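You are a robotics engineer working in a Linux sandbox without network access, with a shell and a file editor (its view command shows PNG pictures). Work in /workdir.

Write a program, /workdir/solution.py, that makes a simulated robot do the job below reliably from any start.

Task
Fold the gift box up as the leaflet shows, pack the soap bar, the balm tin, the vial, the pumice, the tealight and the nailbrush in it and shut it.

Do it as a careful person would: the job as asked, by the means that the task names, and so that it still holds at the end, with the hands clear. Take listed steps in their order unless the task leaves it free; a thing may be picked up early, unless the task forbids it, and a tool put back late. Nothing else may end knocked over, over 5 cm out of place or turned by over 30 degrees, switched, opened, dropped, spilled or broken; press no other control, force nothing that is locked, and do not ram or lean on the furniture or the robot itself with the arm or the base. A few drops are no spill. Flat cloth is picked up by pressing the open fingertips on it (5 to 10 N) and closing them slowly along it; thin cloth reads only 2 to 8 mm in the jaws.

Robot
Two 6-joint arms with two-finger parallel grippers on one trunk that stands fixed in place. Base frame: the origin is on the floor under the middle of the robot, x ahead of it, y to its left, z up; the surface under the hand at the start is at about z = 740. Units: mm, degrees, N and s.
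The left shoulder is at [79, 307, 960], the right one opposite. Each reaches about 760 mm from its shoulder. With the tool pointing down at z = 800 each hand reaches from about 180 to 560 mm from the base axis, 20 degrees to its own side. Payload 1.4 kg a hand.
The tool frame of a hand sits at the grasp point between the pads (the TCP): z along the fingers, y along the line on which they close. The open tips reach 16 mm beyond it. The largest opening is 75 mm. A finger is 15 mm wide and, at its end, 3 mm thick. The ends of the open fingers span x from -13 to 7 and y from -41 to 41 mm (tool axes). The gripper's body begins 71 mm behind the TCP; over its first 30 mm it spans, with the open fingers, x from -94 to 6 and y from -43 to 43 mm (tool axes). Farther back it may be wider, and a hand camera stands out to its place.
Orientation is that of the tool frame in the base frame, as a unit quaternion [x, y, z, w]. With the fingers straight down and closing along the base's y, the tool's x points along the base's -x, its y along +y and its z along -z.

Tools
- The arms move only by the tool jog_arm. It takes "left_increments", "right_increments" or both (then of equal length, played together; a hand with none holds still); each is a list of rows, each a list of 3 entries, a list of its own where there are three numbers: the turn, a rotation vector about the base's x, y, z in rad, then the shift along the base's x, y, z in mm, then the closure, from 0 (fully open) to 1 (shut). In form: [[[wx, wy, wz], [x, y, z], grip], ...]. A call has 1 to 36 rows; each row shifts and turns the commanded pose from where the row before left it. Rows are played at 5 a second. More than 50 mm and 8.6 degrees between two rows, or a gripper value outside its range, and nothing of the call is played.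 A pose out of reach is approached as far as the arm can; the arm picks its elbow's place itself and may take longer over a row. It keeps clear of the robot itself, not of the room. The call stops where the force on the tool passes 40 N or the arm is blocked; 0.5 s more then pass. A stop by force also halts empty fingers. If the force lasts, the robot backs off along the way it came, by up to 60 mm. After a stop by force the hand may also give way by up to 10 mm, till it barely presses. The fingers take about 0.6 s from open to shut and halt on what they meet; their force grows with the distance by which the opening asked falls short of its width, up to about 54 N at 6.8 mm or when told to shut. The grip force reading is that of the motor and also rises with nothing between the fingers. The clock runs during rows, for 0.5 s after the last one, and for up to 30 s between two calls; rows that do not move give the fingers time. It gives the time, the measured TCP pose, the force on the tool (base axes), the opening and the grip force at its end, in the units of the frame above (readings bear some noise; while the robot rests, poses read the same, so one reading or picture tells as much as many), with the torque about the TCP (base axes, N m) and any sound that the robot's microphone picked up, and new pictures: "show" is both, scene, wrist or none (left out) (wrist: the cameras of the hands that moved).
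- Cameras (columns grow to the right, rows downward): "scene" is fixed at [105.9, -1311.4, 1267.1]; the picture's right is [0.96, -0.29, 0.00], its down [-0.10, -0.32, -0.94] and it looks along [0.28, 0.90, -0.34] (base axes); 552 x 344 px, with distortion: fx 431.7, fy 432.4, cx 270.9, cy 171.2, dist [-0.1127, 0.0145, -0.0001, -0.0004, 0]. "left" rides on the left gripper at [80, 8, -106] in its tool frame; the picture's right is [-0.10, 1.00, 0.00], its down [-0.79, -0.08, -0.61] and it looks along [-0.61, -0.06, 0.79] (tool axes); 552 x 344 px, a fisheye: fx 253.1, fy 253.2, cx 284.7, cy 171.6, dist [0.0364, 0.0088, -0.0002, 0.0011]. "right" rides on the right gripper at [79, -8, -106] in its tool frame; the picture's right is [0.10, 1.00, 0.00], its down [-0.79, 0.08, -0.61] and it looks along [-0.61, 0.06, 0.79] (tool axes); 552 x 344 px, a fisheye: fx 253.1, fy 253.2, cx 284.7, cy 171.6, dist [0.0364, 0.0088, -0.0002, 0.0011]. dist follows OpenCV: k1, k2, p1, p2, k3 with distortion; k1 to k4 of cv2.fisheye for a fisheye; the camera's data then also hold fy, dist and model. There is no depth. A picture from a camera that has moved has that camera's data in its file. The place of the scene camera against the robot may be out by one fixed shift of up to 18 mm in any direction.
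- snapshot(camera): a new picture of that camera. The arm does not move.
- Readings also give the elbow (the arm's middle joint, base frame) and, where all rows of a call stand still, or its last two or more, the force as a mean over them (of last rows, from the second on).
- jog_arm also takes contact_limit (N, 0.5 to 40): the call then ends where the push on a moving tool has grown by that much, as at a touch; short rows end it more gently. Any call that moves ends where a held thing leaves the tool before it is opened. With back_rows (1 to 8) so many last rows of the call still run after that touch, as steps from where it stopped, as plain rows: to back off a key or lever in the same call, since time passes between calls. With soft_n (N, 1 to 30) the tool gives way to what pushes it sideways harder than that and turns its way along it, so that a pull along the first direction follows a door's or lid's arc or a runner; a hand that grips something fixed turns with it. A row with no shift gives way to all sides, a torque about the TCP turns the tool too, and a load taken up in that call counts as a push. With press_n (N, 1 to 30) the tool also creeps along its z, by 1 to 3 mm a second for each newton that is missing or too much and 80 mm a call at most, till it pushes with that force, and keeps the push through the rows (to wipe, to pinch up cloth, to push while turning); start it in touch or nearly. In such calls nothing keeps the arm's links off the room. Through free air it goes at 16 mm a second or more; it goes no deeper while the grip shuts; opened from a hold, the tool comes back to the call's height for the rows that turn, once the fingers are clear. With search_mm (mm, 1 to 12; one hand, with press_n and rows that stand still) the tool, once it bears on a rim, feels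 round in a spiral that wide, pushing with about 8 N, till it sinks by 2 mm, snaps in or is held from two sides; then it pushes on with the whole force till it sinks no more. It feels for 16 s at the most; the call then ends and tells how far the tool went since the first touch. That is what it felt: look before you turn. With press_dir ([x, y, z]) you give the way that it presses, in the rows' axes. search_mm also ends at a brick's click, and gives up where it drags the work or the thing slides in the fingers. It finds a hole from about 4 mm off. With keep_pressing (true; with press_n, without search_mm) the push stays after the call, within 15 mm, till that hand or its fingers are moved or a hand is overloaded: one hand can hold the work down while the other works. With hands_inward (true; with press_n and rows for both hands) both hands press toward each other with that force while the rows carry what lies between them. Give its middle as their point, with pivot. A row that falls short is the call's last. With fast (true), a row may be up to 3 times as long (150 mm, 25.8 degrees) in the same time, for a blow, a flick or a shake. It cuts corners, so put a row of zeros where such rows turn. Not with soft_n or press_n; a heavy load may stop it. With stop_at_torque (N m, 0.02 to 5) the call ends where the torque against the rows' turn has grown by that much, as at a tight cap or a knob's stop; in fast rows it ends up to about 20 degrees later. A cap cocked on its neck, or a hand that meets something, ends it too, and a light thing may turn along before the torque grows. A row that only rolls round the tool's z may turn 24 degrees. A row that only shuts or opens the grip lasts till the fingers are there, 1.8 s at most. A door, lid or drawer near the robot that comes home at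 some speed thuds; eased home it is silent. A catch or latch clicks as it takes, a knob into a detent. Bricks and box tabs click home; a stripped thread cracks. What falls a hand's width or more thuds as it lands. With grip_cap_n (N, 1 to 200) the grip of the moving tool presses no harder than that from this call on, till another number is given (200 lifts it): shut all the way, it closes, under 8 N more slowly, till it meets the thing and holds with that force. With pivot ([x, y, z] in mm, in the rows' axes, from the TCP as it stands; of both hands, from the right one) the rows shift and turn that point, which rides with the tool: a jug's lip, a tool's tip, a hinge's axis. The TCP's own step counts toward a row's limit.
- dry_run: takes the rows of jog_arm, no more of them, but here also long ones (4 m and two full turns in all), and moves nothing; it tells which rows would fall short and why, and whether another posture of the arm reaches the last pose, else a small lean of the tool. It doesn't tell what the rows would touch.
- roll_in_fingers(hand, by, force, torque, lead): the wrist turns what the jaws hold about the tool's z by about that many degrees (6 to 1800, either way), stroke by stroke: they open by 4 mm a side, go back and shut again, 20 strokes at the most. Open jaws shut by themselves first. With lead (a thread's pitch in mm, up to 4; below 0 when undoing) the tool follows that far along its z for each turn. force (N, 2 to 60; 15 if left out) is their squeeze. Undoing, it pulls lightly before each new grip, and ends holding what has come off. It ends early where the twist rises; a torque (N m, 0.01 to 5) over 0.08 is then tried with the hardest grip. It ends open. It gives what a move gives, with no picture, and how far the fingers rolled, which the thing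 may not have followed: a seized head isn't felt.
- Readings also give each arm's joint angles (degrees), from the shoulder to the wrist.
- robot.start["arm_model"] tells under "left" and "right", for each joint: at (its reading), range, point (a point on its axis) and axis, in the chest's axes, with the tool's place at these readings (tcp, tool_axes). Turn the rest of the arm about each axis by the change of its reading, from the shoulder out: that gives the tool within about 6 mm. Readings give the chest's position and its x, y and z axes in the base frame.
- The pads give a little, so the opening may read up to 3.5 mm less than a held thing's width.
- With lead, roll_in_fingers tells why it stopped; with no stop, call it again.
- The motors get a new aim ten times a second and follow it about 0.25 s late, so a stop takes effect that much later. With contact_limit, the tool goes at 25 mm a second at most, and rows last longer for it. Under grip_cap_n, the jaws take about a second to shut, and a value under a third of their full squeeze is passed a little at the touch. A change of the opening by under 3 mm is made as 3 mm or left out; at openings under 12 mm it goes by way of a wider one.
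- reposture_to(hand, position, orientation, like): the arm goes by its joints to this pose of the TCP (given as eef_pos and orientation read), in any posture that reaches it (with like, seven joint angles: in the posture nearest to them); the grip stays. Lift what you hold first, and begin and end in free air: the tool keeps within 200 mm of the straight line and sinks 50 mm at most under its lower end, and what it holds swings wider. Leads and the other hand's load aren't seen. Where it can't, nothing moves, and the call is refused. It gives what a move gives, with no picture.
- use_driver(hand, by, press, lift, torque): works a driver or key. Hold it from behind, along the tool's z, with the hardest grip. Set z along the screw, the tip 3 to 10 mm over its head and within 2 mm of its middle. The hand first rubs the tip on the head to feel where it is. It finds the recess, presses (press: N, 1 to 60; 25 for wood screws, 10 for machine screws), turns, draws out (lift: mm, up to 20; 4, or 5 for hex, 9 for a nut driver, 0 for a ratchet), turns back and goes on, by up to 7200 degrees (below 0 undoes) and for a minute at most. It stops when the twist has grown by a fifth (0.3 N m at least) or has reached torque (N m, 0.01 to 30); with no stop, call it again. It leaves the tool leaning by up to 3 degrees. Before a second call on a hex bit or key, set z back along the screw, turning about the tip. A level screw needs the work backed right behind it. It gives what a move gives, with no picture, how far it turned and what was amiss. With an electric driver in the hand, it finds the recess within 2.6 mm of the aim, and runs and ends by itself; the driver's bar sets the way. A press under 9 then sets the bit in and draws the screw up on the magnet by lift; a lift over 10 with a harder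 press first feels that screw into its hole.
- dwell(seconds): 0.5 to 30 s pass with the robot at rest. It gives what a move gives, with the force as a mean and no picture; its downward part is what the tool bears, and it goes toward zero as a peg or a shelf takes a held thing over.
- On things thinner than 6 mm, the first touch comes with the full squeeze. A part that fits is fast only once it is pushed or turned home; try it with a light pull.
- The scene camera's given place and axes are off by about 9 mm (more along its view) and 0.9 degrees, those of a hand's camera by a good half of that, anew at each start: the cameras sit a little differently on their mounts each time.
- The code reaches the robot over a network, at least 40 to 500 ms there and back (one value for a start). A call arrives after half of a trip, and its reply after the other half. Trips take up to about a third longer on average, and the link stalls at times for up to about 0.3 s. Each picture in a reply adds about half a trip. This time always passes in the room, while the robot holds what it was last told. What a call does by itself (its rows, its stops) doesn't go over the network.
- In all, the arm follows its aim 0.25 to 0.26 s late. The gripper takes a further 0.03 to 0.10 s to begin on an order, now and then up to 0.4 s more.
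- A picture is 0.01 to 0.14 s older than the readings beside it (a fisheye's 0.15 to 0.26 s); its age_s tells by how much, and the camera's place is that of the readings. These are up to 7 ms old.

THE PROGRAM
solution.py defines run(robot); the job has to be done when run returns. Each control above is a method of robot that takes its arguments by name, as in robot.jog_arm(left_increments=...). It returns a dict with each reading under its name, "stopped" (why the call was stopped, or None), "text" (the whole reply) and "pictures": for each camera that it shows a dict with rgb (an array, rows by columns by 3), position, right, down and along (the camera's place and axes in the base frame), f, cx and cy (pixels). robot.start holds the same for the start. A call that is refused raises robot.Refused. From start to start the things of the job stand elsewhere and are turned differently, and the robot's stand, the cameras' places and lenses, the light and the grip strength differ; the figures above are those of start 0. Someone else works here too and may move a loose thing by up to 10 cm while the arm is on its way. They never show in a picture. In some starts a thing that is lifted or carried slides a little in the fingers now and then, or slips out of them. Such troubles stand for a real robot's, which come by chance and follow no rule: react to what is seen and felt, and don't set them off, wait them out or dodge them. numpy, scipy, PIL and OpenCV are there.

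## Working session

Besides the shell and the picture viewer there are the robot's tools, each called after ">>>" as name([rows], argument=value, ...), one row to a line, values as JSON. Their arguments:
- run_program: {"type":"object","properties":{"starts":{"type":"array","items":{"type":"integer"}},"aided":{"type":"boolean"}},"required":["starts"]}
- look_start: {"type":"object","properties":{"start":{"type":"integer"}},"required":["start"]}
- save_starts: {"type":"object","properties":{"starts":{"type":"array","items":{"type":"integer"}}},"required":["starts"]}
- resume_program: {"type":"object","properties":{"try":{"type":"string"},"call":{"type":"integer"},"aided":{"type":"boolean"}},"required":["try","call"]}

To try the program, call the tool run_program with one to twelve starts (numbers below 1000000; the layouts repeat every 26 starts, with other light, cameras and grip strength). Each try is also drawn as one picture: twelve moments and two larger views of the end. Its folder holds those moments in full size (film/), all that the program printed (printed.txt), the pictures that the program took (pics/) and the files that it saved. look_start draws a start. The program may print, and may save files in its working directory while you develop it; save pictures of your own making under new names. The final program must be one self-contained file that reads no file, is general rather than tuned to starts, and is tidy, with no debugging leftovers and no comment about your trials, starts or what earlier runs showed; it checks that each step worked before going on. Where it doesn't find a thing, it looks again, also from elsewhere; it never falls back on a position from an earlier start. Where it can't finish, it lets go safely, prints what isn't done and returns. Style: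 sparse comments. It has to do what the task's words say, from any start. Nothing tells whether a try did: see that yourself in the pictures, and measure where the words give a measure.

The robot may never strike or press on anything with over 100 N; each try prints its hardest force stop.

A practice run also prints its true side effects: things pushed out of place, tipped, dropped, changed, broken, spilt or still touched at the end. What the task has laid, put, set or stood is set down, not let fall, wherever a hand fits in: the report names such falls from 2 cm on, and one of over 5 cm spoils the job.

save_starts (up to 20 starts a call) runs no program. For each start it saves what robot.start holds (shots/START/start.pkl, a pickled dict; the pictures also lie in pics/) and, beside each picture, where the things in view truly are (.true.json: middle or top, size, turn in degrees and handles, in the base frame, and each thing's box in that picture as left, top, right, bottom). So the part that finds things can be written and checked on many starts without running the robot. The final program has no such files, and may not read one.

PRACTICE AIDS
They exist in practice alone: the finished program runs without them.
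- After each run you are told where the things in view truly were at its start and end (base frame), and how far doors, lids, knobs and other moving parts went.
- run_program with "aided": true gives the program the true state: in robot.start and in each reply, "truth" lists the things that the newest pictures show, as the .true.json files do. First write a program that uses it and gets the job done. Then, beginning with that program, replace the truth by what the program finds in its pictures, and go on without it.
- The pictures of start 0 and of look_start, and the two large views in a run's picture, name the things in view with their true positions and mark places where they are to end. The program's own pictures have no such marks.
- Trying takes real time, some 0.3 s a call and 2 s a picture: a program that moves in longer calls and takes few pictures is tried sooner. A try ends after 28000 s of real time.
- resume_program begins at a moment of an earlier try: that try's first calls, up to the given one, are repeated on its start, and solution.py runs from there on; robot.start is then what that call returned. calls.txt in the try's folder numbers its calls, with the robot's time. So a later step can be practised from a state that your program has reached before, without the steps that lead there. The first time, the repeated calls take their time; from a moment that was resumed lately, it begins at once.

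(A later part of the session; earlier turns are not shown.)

```bash
cd /workdir; cut -c1-220 runs/083_start350/log.txt | grep -v '^ spotted'
```

```text
===== 10 shut the lid
 plan right [30, 15, 42] None 20
 plan left [0, -60, 55, 33] None 15
hold front t1346 c575 l tip[-74,59,35] lag[0,-1,0] P[-0.2,1.4,1.1] w8.9 box[329.0,3.0,-1.0] inner=98
on t1350 c578 r tip[225,-32,124] lag[1,-2,-2] P[-0.4,0.2,-0.2] w72.2 
drawn t1357 c579 r tip[38,-35,172] lag[-8,-5,-19] P[0.5,0.2,-0.6] w72.2 lid=26
over t1372 c583 r tip[-32,-33,97] lag[-2,-3,-1] P[0.2,-0.0,-2.8] w72.2 box[324.0,1.0,-2.0] lid=65
 plan left [20, 15, 15] None 14
behind t1379 c585 l tip[79,22,5] lag[-7,2,-2] P[-0.2,0.4,0.6] w0.0 back=90
planted t1381 c586 l tip[80,25,-1] lag[-6,5,-1] P[-0.6,-0.9,-9.1] w0.0 
pinched t1389 c591 r tip[-39,-36,91] lag[-9,-6,-7] P[2.1,0.3,-1.2] w17.8 box[332.0,-3.0,3.0] back=89 flap=109 lid=74
low t1392 c593 r tip[-43,-35,70] lag[-5,-5,-5] P[2.0,0.7,-1.8] w26.6 flap=102 lid=82
171 2.5 -2 t1396 c595 r tip[-39,-32,69] lag[-1,-2,-2] P[-0.5,0.2,-1.9] w60.3 box[330.0,-3.0,3.0] back=87 flap=92 lid=84
176 3 -3 t1398 c596 r tip[-41,-32,57] lag[-2,-2,-3] P[-0.7,0.0,-1.1] w60.3 flap=90 lid=90
180 5 -6 t1399 c597 r tip[-43,-32,46] lag[-3,-2,-6] P[-0.4,0.2,-1.8] w60.3 back=90 bearL=94 lid=92
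180 14 -8 t1401 c598 r tip[-44,-33,45] lag[-4,-3,-8] P[-0.6,0.1,-10.6] w60.3 flap=88
off t1421 c603 r tip[-67,-29,113] lag[0,1,0] P[-0.5,0.5,-0.1] w60.3 
 saw 607 left 338,-5,2 d8.0,-1.7,-0.8 n229 0.87 back=89±0.5(89) lid=89±0.5(92) flap=82±4.0(88)
CHECKPOINT 10 call 607
cpu 3 angles front=89 top=90 inner=90 back=89 lid=89 flap=82 sideL=89 fearL=90 bearL=90 wingL=87 sideR=89 fearR=90 bearR=90 wingR=87
```

```bash
cd /workdir && wc -l src/*.py && cat dev/build.py && cat dev/e0.py && cat dev/devtools.py && cat src/z_run.py src/j_job.py
```

```text
   110 src/a_geom.py
   120 src/b_arm.py
    78 src/c_box.py
   248 src/d_see.py
   183 src/e_cell.py
   394 src/f_moves.py
   150 src/g_look.py
   182 src/g_survey.py
   596 src/h_fold.py
   160 src/i_pack.py
   135 src/j_job.py
    12 src/z_run.py
  2368 total
import sys,glob
parts=sorted(glob.glob('/workdir/src/[a-y]_*.py'))
s=''.join(open(p).read() for p in parts)
open('/workdir/dev/lib.py','w').write(s)
if len(sys.argv)>1: s+='\n\n'+open('/workdir/dev/devtools.py').read()+'\n\n'+open(sys.argv[1]).read()
else: s+=open('/workdir/src/z_run.py').read()
open('/workdir/solution.py','w').write(s)

import pickle, os, time, traceback
np.set_printoptions(precision=1, suppress=True, linewidth=170)
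LOG = None
def log(*a):
    global LOG
    if LOG is None: LOG = open('log.txt', 'w')
    print(*a, file=LOG, flush=True)

def truth_of(reply):
    return {t['name'].replace('gift box ', ''): t for t in reply.get('truth', [])}

TN = {'front wall':'front','wall top':'top','inner wall':'inner','back wall':'back','lid':'lid','lid flap':'flap','left side':'sideL','right side':'sideR',
      'left front ear':'fearL','right front ear':'fearR','left back ear':'bearL','right back ear':'bearR','left lid wing':'wingL','right lid wing':'wingR'}

def true_angles(reply):
    return {TN[n]: t['now'] for n, t in truth_of(reply).items() if n in TN}

def true_box(reply):
    b = truth_of(reply).get('gift box')
    return vec(*b['centre'][:2], wrap(b['yaw'] + 90)) if b else None

def fmt(x, n=0): return ','.join(f'{c:.{n}f}' for c in x)

def tell(cell, tag, *arms, pt=TIP):
    r = cell.reply; b = truth_of(r).get('gift box')
    s = f"{tag} t{r.get('time',0):.0f} c{cell.robot.n}"
    for a in arms:
        p, R = cell.to_box(*a.pose()); g, Rg = cell.to_box(*a.true_chain(a.goal)[:2])
        k = pt if a is arms[-1] else TIP
        s += f" {a.name[0]} tip[{fmt(p+R@k)}] lag[{fmt(p+R@k-g-Rg@k)}] P[{fmt(rz(-cell.box[2])@a.pushing(k), 1)}] w{a.width:.1f}"
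    if b and (np.abs(true_box(r) - cell.__dict__.get('told_box', 0)).max() > 0.5 or b['tilt']):
        cell.told_box = true_box(r); s += f" box[{fmt(true_box(r), 1)}]" + (f" z{b['centre'][2]} tilt{b['tilt']}" if b['tilt'] else '')
    old = cell.__dict__.setdefault('told', {})
    new = {n: v for n, v in true_angles(r).items() if abs(v - old.get(n, 0)) > 1.4}; old.update(new)
    s += ' ' + ' '.join(f'{n}={v:.0f}' for n, v in new.items())
    log(s)

def overlay(pic, eye, axes, angles, found=None, S=2):
    im = cv2.resize(np.clip(pic.rgb[:, :, ::-1], 0, 255).astype(np.uint8), None, fx=S, fy=S, interpolation=cv2.INTER_CUBIC)
    fr = fold_frames(angles); P = rim_points(fr, RIM)[0]
    d = np.linalg.norm(P - eye, axis=1); vis = hits(fr, eye, unit(P - eye)).min(0) > d - 4
    X = (P - eye) @ axes
    for u, v in pic.pixels(X)[vis & (X[:, 2] > 5)]: cv2.circle(im, (int((u + .5) * S), int((v + .5) * S)), 1, (0, 140, 0), -1)
    for u, v in ([] if found is None else found): cv2.circle(im, (int((u + .5) * S), int((v + .5) * S)), 1, (0, 0, 255), -1)
    return im

class Spy:
    def __init__(s, robot, n=0): s.robot = robot; s.start = robot.start; s.Refused = robot.Refused; s.n = n
    def __getattr__(s, k):
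        f = getattr(s.robot, k)
        def g(**kw):
            s.n += 1; r = f(**kw)
            odd = [l for l in r.get('text', '').split('\n') if l and not l.startswith(('time', 'left_', 'right_', 'chest', 'truth', 'pictures', 'picture', 'left joints allow', 'stops so far', 'right joints allow', 'taken'))]
            if 'out of reach' in r.get('text', ''): log('   joints', r['left_joint angles'], r['right_joint angles'], r['left_grip_width'], r['right_grip_width'])
            if odd: log('   >>', s.n, ' | '.join(odd)[:220])
            return r
        return g

def freeze(o):
    if isinstance(o, Arm): return ('__arm', o.name)
    if isinstance(o, Picture): return ('__pic', {**o.__dict__, 'rgb': o.rgb.astype(np.float16)})
    if isinstance(o, tuple) and hasattr(o, '_fields'): return ('__nt', type(o).__name__, [freeze(x) for x in o])
    if isinstance(o, (list, tuple)): return type(o)(freeze(x) for x in o)
    if isinstance(o, dict): return {k: freeze(v) for k, v in o.items()}
    return o

def thaw(o, arms):
    if isinstance(o, tuple) and len(o) and isinstance(o[0], str):
        if o[0] == '__arm': return arms[o[1]]
        if o[0] == '__nt': return globals()[o[1]](*[thaw(x, arms) for x in o[2]])
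        if o[0] == '__pic':
            p = Picture.__new__(Picture); p.__dict__.update(o[1]); p.rgb = p.rgb.astype(np.float32); return p
    if isinstance(o, (list, tuple)): return type(o)(thaw(x, arms) for x in o)
    if isinstance(o, dict): return {k: thaw(v, arms) for k, v in o.items()}
    return o

def dump(cell, name):
    d = {k: v for k, v in cell.__dict__.items() if k not in ('robot', 'shots', 'last_fit') and not callable(v)}
    d['reply'] = {k: v for k, v in cell.reply.items() if k != 'pictures'}
    pickle.dump((freeze(d), {h: freeze(a.__dict__) for h, a in cell.arms.items()}, cell.robot.n), open(f'{name}.state', 'wb'))
    log('CHECKPOINT', name, 'call', cell.robot.n)

def restore(robot, path, cls):
    d, ad, n = pickle.load(open(path, 'rb')); cell = cls.__new__(cls)
    arms = {h: Arm.__new__(Arm) for h in ad}
    for h, a in ad.items(): arms[h].__dict__.update(thaw(a, arms))
    cell.__dict__.update(thaw(d, arms)); cell.shots = []; cell.blocks['trunk'] = TRUNK
    cell.robot = Spy(robot, n) if robot else None
    if robot is not None: cell.reply = robot.start
    return cell

class Dev(Job):
    def take(self, reply):
        rec = {a.name: (a.sent, a.goal + a.trim + a.bias) for a in self.arms.values()}
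        with open('takes.pkl', 'ab') as f: pickle.dump((self.robot.n, rec, {k: v for k, v in reply.items() if k not in ('pictures', 'truth', 'text')}), f)
        return super().take(reply)
    def tell(self, tag, arm=None, pt=TIP):
        if self.robot is None or tag.startswith('rehearsed'): return
        tell(self, tag, *([arm] if arm else []), pt=pt)
        if tag.startswith('TROUBLE'): print(f"  c{self.robot.n}", tag[:150])
    def note(self, arm, b):
        if self.robot: log(' plan', arm.name, *[None if o is None else np.round(o).astype(int).tolist() for o in b[1:]], f'{b[0]:.0f}')
    def saw(self, arm, pic, loose):
        f = self.last_fit; n = self.robot.n
        tb = true_box(self.reply); ta = true_angles(self.reply)
        log(' saw', n, arm.name, fmt(self.box), '' if tb is None else 'd' + fmt(self.box - tb, 1), f and f"n{f['count']} {f['share']:.2f}",
            ' '.join(f"{n}={self.angles[n]:.0f}±{f['spread'][n] if f else 0:.1f}" + (f"({ta[n]:.0f})" if n in ta else '') for n in loose))
        cv2.imwrite(f'saw{n:04d}.jpg', overlay(pic, *self.to_box(*arm.camera()), self.angles, f and f['found'], 1))
        pickle.dump((self.to_box(*arm.camera()), self.angles, ta), open(f'saw{n:04d}.pkl', 'wb'))
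    def spotted(self, arm, pic, found, seen):
        T = truth_of(self.reply); n = self.robot.n
        log(' spotted', n, arm.name, ' '.join(f"{k[:4]}[{fmt(s.at)} {s.turn:.0f} {s.score:.2f}]" + (f"d{fmt(s.at[:2] - T[k]['centre'][:2])}" if k in T and 'centre' in T[k] else '') for k, s in found.items() if k in seen),
            '| not', ' '.join(f'{k[:4]}{s.score:.2f}' for k, s in found.items() if k not in seen))
        im = np.clip(pic.rgb[:, :, ::-1], 0, 255).astype(np.uint8).copy(); eye, axes = arm.camera()
        for k in seen:
            s, t = found[k], THINGS[k]
            P = np.c_[corners(vec(t.long, t.wide) / 2) @ rz(s.turn)[:2, :2].T + s.at[:2], np.full(4, s.at[2] + t.mark)]
            cv2.polylines(im, [np.rint(pic.pixels((P - eye) @ axes)).astype(np.int32)], True, (0, 0, 255))
        cv2.imwrite(f'saw{n:04d}s.jpg', im)
        pickle.dump((freeze(pic), arm.camera(), self.box, {k: v for k, v in T.items() if k in THINGS}, true_box(self.reply), {k: tuple(s) for k, s in self.spots.items()}), open(f'saw{n:04d}s.pkl', 'wb'))

def pick(robot, pattern):
    import glob
    def miss(f):
        r = pickle.load(open(f, 'rb'))[0]['reply']
        return sum(np.abs(np.array(r[k]) - robot.start[k]).max() for k in ('left_eef_pos', 'right_eef_pos')) + 0.01 * abs(r['time'] - robot.start['time'])
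    best = min(glob.glob(pattern), key=miss); log('FROM', best, miss(best))
    return best

def run(robot):
    src = globals().get('FROM')
    if src and '*' in src: src = pick(robot, src)
    if src: c = restore(robot, src, Dev); first = int(os.path.basename(src)[:2]) + 1
    else: c = Dev(Spy(robot)); first = 0
    if src:
        [c.__dict__.setdefault(k, v) for k, v in dict(hidden_at=np.zeros(3), taken=[], upset=False).items()]
        for a in c.arms.values(): c.command_anew(a)
    if 'before' in globals(): before(c)
    names = list(STEPS); out = []; k = 0
    try:
        for k in range(first, globals().get('UPTO', len(names))):
            t = time.process_time(); log('=====', k, names[k])
            STEPS[names[k]](c); dump(c, f'{k:02d}')
            log('cpu', round(time.process_time() - t), 'angles', ' '.join(f'{n}={v:.0f}' for n, v in c.angles.items()))
            out.append(f"{k}:c{c.robot.n}t{c.reply['time']:.0f}")
        if 'after' in globals(): after(c)
    except Exception as e:
        print('FAILED at', k, repr(e)[:200]); log(traceback.format_exc())
        if not isinstance(e, (Trouble, robot.Refused)): print(traceback.format_exc()[-400:])
        c.back_off()
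    c.stand_clear()
    print(' '.join(out))


def run(robot):
    job, left = Job(robot), list(STEPS)
    try:
        for step in STEPS.values():
            step(job)
            left.pop(0)
    except (Trouble, robot.Refused) as trouble:
        print(f"Not done: {', '.join(left)} ({trouble})")
        job.back_off()
    job.stand_clear()


# ---------------------------------------------------------------- the job


class Job(Packer):
    def attempt(self, act):
        """Gives the trouble that an act ran into, if any."""
        try:
            act()
        except Trouble as trouble:
            self.tell("TROUBLE " + str(trouble))
            self.back_off()
            return trouble

    def repeat(self, act, done, look=None, tries=4):
        """Act and look till the step is done."""
        self.margin, self.taken = 0, []
        for _ in range(tries):
            trouble = self.attempt(act)
            if look and self.attempt(look):
                look()
            if done(trouble):
                return
        raise trouble or Trouble("it did not come out as it should")

    def near_first(self):
        return (1, -1) if self.box[1] > 0 else (-1, 1)

    def look_at_side(self, s):
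        side, front, back = (name + TAG[s] for name in ("side", "fear", "bear"))
        self.leave(self.left, self.right)
        fit = self.look(self.arm_at(s), vec(0, s * 30, 0), {side: 6 if self.angles[side] > 78 else 45, front: 10, back: 10}, 300)
        self.angles[front] = self.angles[back] = self.angles[min(front, back, key=fit["spread"].get)]

    def look_at_tray(self, arm=None, **loose):
        arm = arm or self.arm_at(self.near_first()[0])
        self.look(arm, vec(0, 0, 15), {"sideL": 6, "sideR": 6, **loose} if self.angles["front"] < 70 else loose, 300)

    def look_at_lid(self, arm=None, **loose):
        self.leave(self.left, self.right)
        self.look(arm or self.arm_at(self.near_first()[0]), vec(70, 0, 50), {"back": 8, "lid": 8, **loose}, 310)

    def where_room(self, x, steps, look, enough=7, slack=25):
        step, moved = self.make_room(x, steps, enough, slack)
        if moved:
            look()
        step(self)

    def with_either(self, method):
        return [lambda job, s=s: method(job, job.arm_at(s)) for s in self.near_first()]

    def raise_sides(self):
        self.look(self.right, vec(0, 0, 0), {}, 300)
        for s in (-1, 1):
            self.repeat(partial(self.fold_side, s), lambda failed: self.angles["side" + TAG[s]] > 78, partial(self.look_at_side, s))

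    def fold_ears(self):
        def fold(job, s, e):
            job.hold_still(job.arm_at(-s))
            job.fold_ear(s, e, *((154, 94) if e > 0 else (148, 85)))

        for e, x in ((1, 350), (-1, 380)):
            for s in (-1, 1):
                self.repeat(partial(self.where_room, x, [partial(fold, s=s, e=e)], self.look_at_tray, 2, 15), lambda failed: not failed,
                            partial(self.look_at_tray, self.arm_at(s)))

    def hold_still(self, arm):
        if not arm.exit:
            self.hold_sides([arm], by_cost(((0,), 0, 0), ((-25, -10, 5), -10, 1)))

    def bend_front(self):
        self.repeat(partial(self.where_room, 385, [partial(Job.tilt, e=-1)], self.look_at_tray, 7, 10), lambda failed: self.angles["front"] > 16,
                    partial(self.look_at_tray, front=15))

    def fold_front(self):
        def look():
            self.leave(self.left, self.right)
            self.look_at_tray(front=25)

        self.clicks = 0
        self.repeat(partial(self.where_room, 385, self.with_either(Job.roll_front), partial(self.look_at_tray, front=5)),
                    lambda failed: self.clicks, look)

    def bend_back(self):
        self.repeat(partial(self.where_room, 360, [partial(Job.tilt, e=1)], self.look_at_tray, 7, 40), lambda failed: self.angles["back"] > 9,
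                    partial(self.look_at_lid, back=12, lid=3))

    def raise_back(self):
        self.repeat(partial(self.where_room, 340, self.with_either(Job.raise_lid), self.look_at_lid, 6, 10),
                    lambda failed: self.angles["back"] + self.angles["lid"] > 42, partial(self.look_at_lid, back=20))

    def fold_wings(self):
        for s in (-1, 1):
            name = "wing" + TAG[s]
            self.repeat(partial(self.where_room, 340, [partial(Job.fold_wing, s=s)], self.look_at_lid, 5), lambda failed: self.angles[name] > 70,
                        partial(self.look_at_lid, self.arm_at(s), **{name: 25}))

    def fold_flap(self):
        self.repeat(partial(self.where_room, 340, self.with_either(Job.bend_flap), self.look_at_lid), lambda failed: not failed,
                    partial(self.look_at_lid, flap=20))

    def pack_all(self):
        for name in sorted(THINGS, key=lambda n: (self.spots[n].at[1] > 0, self.spots[n].at[0])):
            self.repeat(partial(self.pack, name), lambda failed: name in self.packed, tries=7)
        self.blocks = {key: block for key, block in self.blocks.items() if key not in THINGS}

    def shut(self):
        def turned():
            return self.angles["back"] + self.angles["lid"]

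        def act():
            if self.taken and turned() < 140:
                self.look_at_lid(back=15, lid=15, flap=25)
                if self.angles["flap"] < 55:
                    self.where_room(340, self.with_either(Job.bend_flap), self.look_at_lid)
                    self.look_at_lid(back=20, lid=20, flap=15)
            self.where_room(340, self.with_either(Job.shut_lid), self.look_at_lid, 4)

        self.repeat(act, lambda failed: turned() > 170 and not failed, partial(self.look_at_lid, back=35, lid=35, flap=15), 5)

    def stand_clear(self):
        for arm in self.arms.values():
            try:
                self.park(arm)
            except Trouble:
                self.back_off()


STEPS = {
    "find the box and the things": Job.survey, "fold up the sides": Job.raise_sides, "fold in the ears": Job.fold_ears,
    "fold up the front wall": Job.bend_front, "roll the wall over the ears": Job.fold_front,
    "bend the back wall": Job.bend_back, "raise the lid": Job.raise_back, "fold the wings": Job.fold_wings, "fold the flap": Job.fold_flap,
    "pack the things": Job.pack_all, "shut the lid": Job.shut,
}
```

```bash
cd /workdir && cat src/a_geom.py src/b_arm.py src/c_box.py
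```

```text
import re
from collections import namedtuple
from contextlib import contextmanager, suppress
from copy import copy
from functools import lru_cache, partial
from itertools import chain, islice

import cv2
import numpy as np
from scipy import ndimage
from scipy.spatial.distance import cdist
from scipy.spatial.transform import Rotation

# ---------------------------------------------------------------- geometry

TABLE = 740.0
DOWN = np.diag([-1.0, 1.0, -1.0])
HANDS = ("left", "right")


class Trouble(Exception):
    """A step that could not be done."""


def vec(*a):
    return np.array(a, float)


def unit(v):
    return v / (np.linalg.norm(v, axis=-1, keepdims=True) + 1e-12)


def skew(a):
    return np.array([[0, -a[2], a[1]], [a[2], 0, -a[0]], [-a[1], a[0], 0]])


def turn(axis, deg):
    k, t = skew(axis), np.radians(deg)
    return np.eye(3) + np.sin(t) * k + (1 - np.cos(t)) * k @ k


def spin(v):
    """Rotation matrix of a rotation vector in degrees."""
    n = np.linalg.norm(v)
    return turn(v / n, n) if n > 1e-9 else np.eye(3)


def spin_of(R):
    return np.degrees(Rotation.from_matrix(R).as_rotvec())


def rx(deg):
    return turn((1, 0, 0), deg)


def ry(deg):
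    return turn((0, 1, 0), deg)


def rz(deg):
    return turn((0, 0, 1), deg)


def sin(deg):
    return np.sin(np.radians(deg))


def cos(deg):
    return np.cos(np.radians(deg))


def heading(v):
    return np.degrees(np.arctan2(v[1], v[0]))


def wrap(deg, period=360):
    return (deg + period / 2) % period - period / 2


def slopes(f, x, step=1e-3):
    y = f(x)
    return np.array([(f(x + step * e) - y) / step for e in np.eye(len(x))]).T


def sample(img, uv):
    return ndimage.map_coordinates(img, [uv[..., 1], uv[..., 0]], order=1, mode="nearest")


class Picture:
    """A hand camera's picture with its fisheye lens; points are given in the camera's axes."""

    def __init__(self, data, rgb, white):
        self.rgb, self.white = rgb, white
        self.k = np.asarray(data["dist"], float)
        self.f = vec(data["f"], data["fy"])
        self.c = vec(data["cx"], data["cy"])
        self.size = vec(*self.rgb.shape[1::-1])

    def stretch(self, t):
        k = self.k
        return 1 + t ** 2 * (k[0] + t ** 2 * (k[1] + t ** 2 * (k[2] + t ** 2 * k[3])))

    def pixels(self, X):
        r = np.hypot(X[..., 0], X[..., 1]) + 1e-9
        t = np.arctan2(r, X[..., 2])
        return X[..., :2] * (t * self.stretch(t) / r)[..., None] * self.f + self.c

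    def holds(self, uv, rim=4):
        inside = np.all((uv > rim) & (uv < self.size - 1 - rim), axis=-1)
        return inside & (np.linalg.norm(uv - self.c, axis=-1) < 285 - rim)


# ---------------------------------------------------------------- arms

WORK = vec(380, 0, TABLE)
# What differs between an arm's readings and its true pose: joint zeros, sag of the wrist,
# turn and shift of its foot, turn and shift of its camera.
ARM_SPREAD = np.r_[0.5, 1.2, 1.2, 3.5, 1.5, 3.0, 0.1, 0.2, [0.9] * 3, [9.0] * 3, [0.4] * 3, [6.0] * 3]
BACKLASH = vec(0.1, 0, 0, 0, 0.07, 0.04)
FRICTION = vec(0.15, 0.3, 0.25, 0.25, 0.28, 0.2)
STIFFNESS = vec(80, 80, 80, 10, 10, 10)
# An arm that trails its command by much more than this counts as blocked.
LONGEST_LEAD, LONGEST_WRIST_LEAD = 88, vec(7.4, 8.4)


class Arm:
    def __init__(self, name, start):
        model, chest = start["arm_model"][name], np.array(start["chest position"])
        self.name, self.side = name, 1 if name == "left" else -1
        self.used = [i for i, a in enumerate(model["axis"]) if np.linalg.norm(a) > 0.5]
        self.zero = np.array(model["at"])[self.used]
        self.low, self.high = np.array(model["range"])[self.used].T
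        self.points = np.array(model["point"])[self.used] + chest
        self.axes = unit(np.array(model["axis"])[self.used])
        self.p0 = np.array(start[name + "_eef_pos"], float)
        self.R0 = Rotation.from_matrix(np.array(model["tool_axes"]).T).as_matrix()
        self.cross = [(skew(a), skew(a) @ skew(a)) for a in self.axes]
        along = unit(vec(-0.6093, -0.0596 * self.side, 0.7907))
        right = unit(np.cross(np.cross(along, vec(-0.0975 * self.side, 0.9952, 0)), along))
        self.mount = vec(79.7, 7.8 * self.side, -106.5), np.array([right, np.cross(along, right), along]).T
        self.errors = np.zeros(len(ARM_SPREAD))
        self.q, self.trend = self.zero.copy(), np.zeros(6)
        self.goal, self.trim, self.bias = self.q.copy(), np.zeros(6), np.zeros(6)
        self.sent = self.chain(self.q)[:2]
        self.grip, self.width, self.exit, self.hold, self.load = 0.0, 75.0, [], None, np.zeros((0, 4))

    def chain(self, q):
        """Tool pose, joint points and joint axes as the readings have them."""
        R, t, points, axes = np.eye(3), np.zeros(3), np.zeros((6, 3)), np.zeros((6, 3))
        angles = np.radians(q - self.zero)
        for j, (k, kk) in enumerate(self.cross):
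            points[j], axes[j] = R @ self.points[j] + t, R @ self.axes[j]
            R = R @ (np.eye(3) + np.sin(angles[j]) * k + (1 - np.cos(angles[j])) * kk)
            t = points[j] - R @ self.points[j]
        return R @ self.p0 + t, R @ self.R0, points, axes

    def true_chain(self, q, errors=None):
        e = self.errors if errors is None else errors
        p, R, points, axes = self.chain(q)
        lever = p + R @ (-40, 0, -100) - points[3:5]
        load = 0.011 * (lever[:, 0] * axes[3:5, 1] - lever[:, 1] * axes[3:5, 0])
        q = q + e[:6]
        q[3:5] += (0.2 + e[6:8]) * load
        p, R, points, axes = self.chain(q)
        Q = spin(e[8:11])
        shift = WORK - Q @ WORK + e[11:14]
        return Q @ p + shift, Q @ R, points @ Q.T + shift, axes @ Q.T

    def pose(self, errors=None, q=None):
        return self.true_chain(self.q - BACKLASH * self.trend if q is None else q, errors)[:2]

    def camera_on_tool(self, e):
        return self.mount[0] + e[3:], spin(e[:3]) @ self.mount[1]

    def camera(self, errors=None, q=None):
        e = self.errors if errors is None else errors
        (p, R), (mp, mR) = self.pose(e, q), self.camera_on_tool(e[14:])
        return p + R @ mp, R @ mR

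    def room(self, q):
        return min((q - self.low).min(), (self.high - q).min(), q[2] - 24, 65 - abs(q[4] - 90))

    def solve(self, p, R, q=None, chain=None):
        """Joint angles for a true pose and their least distance from a limit (below 0: no reach)."""
        if q is None:
            out = heading(p - self.points[0])
            roll = wrap(heading(-R[:, 0]) - out)
            q = vec(out * self.axes[0][2], 30, 95, 35, 90, 0)
            q[5] = np.clip(roll * np.sign(self.chain(q)[3][5, 2]), -110, 110)
        for _ in range(30):
            pp, RR, points, axes = (chain or self.true_chain)(q)
            miss = np.r_[p - pp, 3.5 * spin_of(R @ RR.T)]
            if miss @ miss < 0.01:
                return q, self.room(q)
            J = np.vstack([np.radians(np.cross(axes, pp - points)).T, 3.5 * axes.T])
            step = J.T @ np.linalg.solve(J @ J.T + 0.01 * np.eye(6), miss)
            q = q + step * min(1, 25 / np.abs(step).max())
        return q, -100.0

    def strain(self, q, point, push):
        """How far the joints' aims must lead for a point of the tool to push with that force."""
        p, R, points, axes = self.true_chain(q)
        levers = np.cross(axes, p + R @ point - points)
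        lead = levers @ push / 1000 / STIFFNESS
        return np.degrees(lead) / max(1, np.linalg.norm(lead @ levers) / LONGEST_LEAD, *np.degrees(abs(lead[3:5])) / LONGEST_WRIST_LEAD)

    def pushing(self, point):
        """The force that the joints' lag tells at a point of the tool."""
        p, R, points, axes = self.true_chain(self.q)
        torque = np.radians(self.goal + self.bias + self.trim - FRICTION * self.trend - self.q) * STIFFNESS
        weight = 1 / (FRICTION * STIFFNESS)
        return np.linalg.lstsq(weight[:, None] * np.cross(axes, p + R @ point - points) / 1000, weight * torque, rcond=None)[0]

    def row_to(self, q, grip, bias):
        """The row that leads on to joint angles, ahead of them by the bias and by what friction holds back."""
        self.trim = np.clip(self.trim + q - self.goal, np.minimum(self.trim, -FRICTION), np.maximum(self.trim, FRICTION))
        self.goal, self.grip, self.bias = q, grip, bias
        p, R = self.chain(q + self.trim + bias)[:2]
        w, shift = spin_of(R @ self.sent[1].T), p - self.sent[0]
        w, shift = np.array([w, shift]) / max(1, np.linalg.norm(w) / 8.5, np.linalg.norm(shift) / 49)
        self.sent = self.sent[0] + shift, spin(w) @ self.sent[1]
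        return [np.radians(w).tolist(), shift.tolist(), float(grip)]

    def read(self, reply):
        q = np.array(reply[self.name + "_joint angles"], float)[self.used]
        p, _, points, axes = self.chain(q)
        J = np.radians(np.cross(axes, p - points)).T
        q = q + J.T @ np.linalg.solve(J @ J.T + 25 * np.eye(3), np.array(reply[self.name + "_eef_pos"]) - p)
        self.trend = np.clip(self.trend + (q - self.q) / 0.15, -1, 1)
        self.q, self.width = q, reply[self.name + "_grip_width"]


# ---------------------------------------------------------------- the box
# Box frame: origin on the table under the middle of the floor, u toward the lid, v to the left.

CARD = 3.0


def mirrored(half):
    return half + [(u, -v) for u, v in half[::-1]]


def make_panels():
    """name: (parent, point on the crease, axis that folds it up, outline when flat)."""
    panels = {
        "floor": (None, (0, 0), (1, 0), mirrored([(-76.6, 106.4), (76.6, 106.4)])),
        "front": ("floor", (-76.6, 0), (0, 1), mirrored([(-125.7, 108.3), (-76.6, 108.3)])),
        "top": ("front", (-125.7, 0), (0, 1), mirrored([(-132.4, 104), (-125.7, 104)])),
        "inner": ("top", (-132.4, 0), (0, 1), mirrored(
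            [(-180.5, 41), (-183.4, 43), (-183.4, 74), (-180.5, 76), (-180.5, 101.2), (-132.4, 104)])),
        "back": ("floor", (76.6, 0), (0, -1), mirrored([(76.6, 106.4), (126, 106.4)])),
        "lid": ("back", (126, 0), (0, -1), mirrored([(126, 101.7), (269.5, 101.7)])),
        "flap": ("lid", (269.5, 0), (0, -1), mirrored([(269.5, 97.2), (310.7, 85)])),
    }
    for s, tag in ((1, "L"), (-1, "R")):
        for name, parent, point, axis, outline in (
            ("side", "floor", (0, 106.4), (s, 0), [(-73.2, 106.4), (-73.2, 155.8), (73.2, 155.8), (73.2, 106.4)]),
            ("fear", "side" + tag, (-73.2, 0), (0, 1),
             [(-133.6, 109.7), (-133.6, 144), (-113.7, 153.9), (-73.2, 153.9), (-73.2, 109.7)]),
            ("bear", "side" + tag, (73.2, 0), (0, -1),
             [(73.2, 109.7), (73.2, 153.8), (111, 153.8), (131, 143.7), (131, 109.7)]),
            ("wing", "lid", (0, 101.7), (s, 0),
             [(133.5, 101.7), (134.3, 107.4), (140.4, 118.7), (152.1, 128.6), (165.7, 136.7), (179, 142.9),
              (247.8, 142.9), (263.6, 101.7)]),
        ):
            panels[name + tag] = (parent, (point[0], s * point[1]), axis, [(u, s * v) for u, v in outline][::s])
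    return {n: (p, vec(*pt, CARD / 2), vec(*ax, 0), np.array(o, float)) for n, (p, pt, ax, o) in panels.items()}


PANELS = make_panels()
CREASES = list(PANELS)[1:]
FLAT = dict.fromkeys(CREASES, 0.0)


def fold_frames(angles):
    """For each panel the (R, t) that takes its flat place to its folded one."""
    return frames_at(*(angles[name] for name in CREASES))


@lru_cache(maxsize=256)
def frames_at(*angles):
    frames = {"floor": (np.eye(3), np.zeros(3))}
    for name, angle in zip(CREASES, angles):
        parent, point, axis, _ = PANELS[name]
        (R, t), Q = frames[parent], turn(axis, angle)
        frames[name] = R @ Q, t + R @ (point - Q @ point)
    return frames


def on_panel(angles, name, u, v, w=CARD / 2):
    R, t = fold_frames(angles)[name]
    return R @ vec(u, v, w) + t


def hull_lines(outline):
    hull = cv2.convexHull(outline.astype(np.float32))[:, 0].astype(float)
    along = unit(np.roll(hull, -1, 0) - hull)
    out = np.c_[along[:, 1], -along[:, 0]]
    return out, (hull * out).sum(1)


HULLS = {name: hull_lines(panel[3]) for name, panel in PANELS.items()}


def outside(name, uv):
    """How far flat points lie outside a panel's hull."""
    out, reach = HULLS[name]
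    return (uv @ out.T - reach).max(-1)
```

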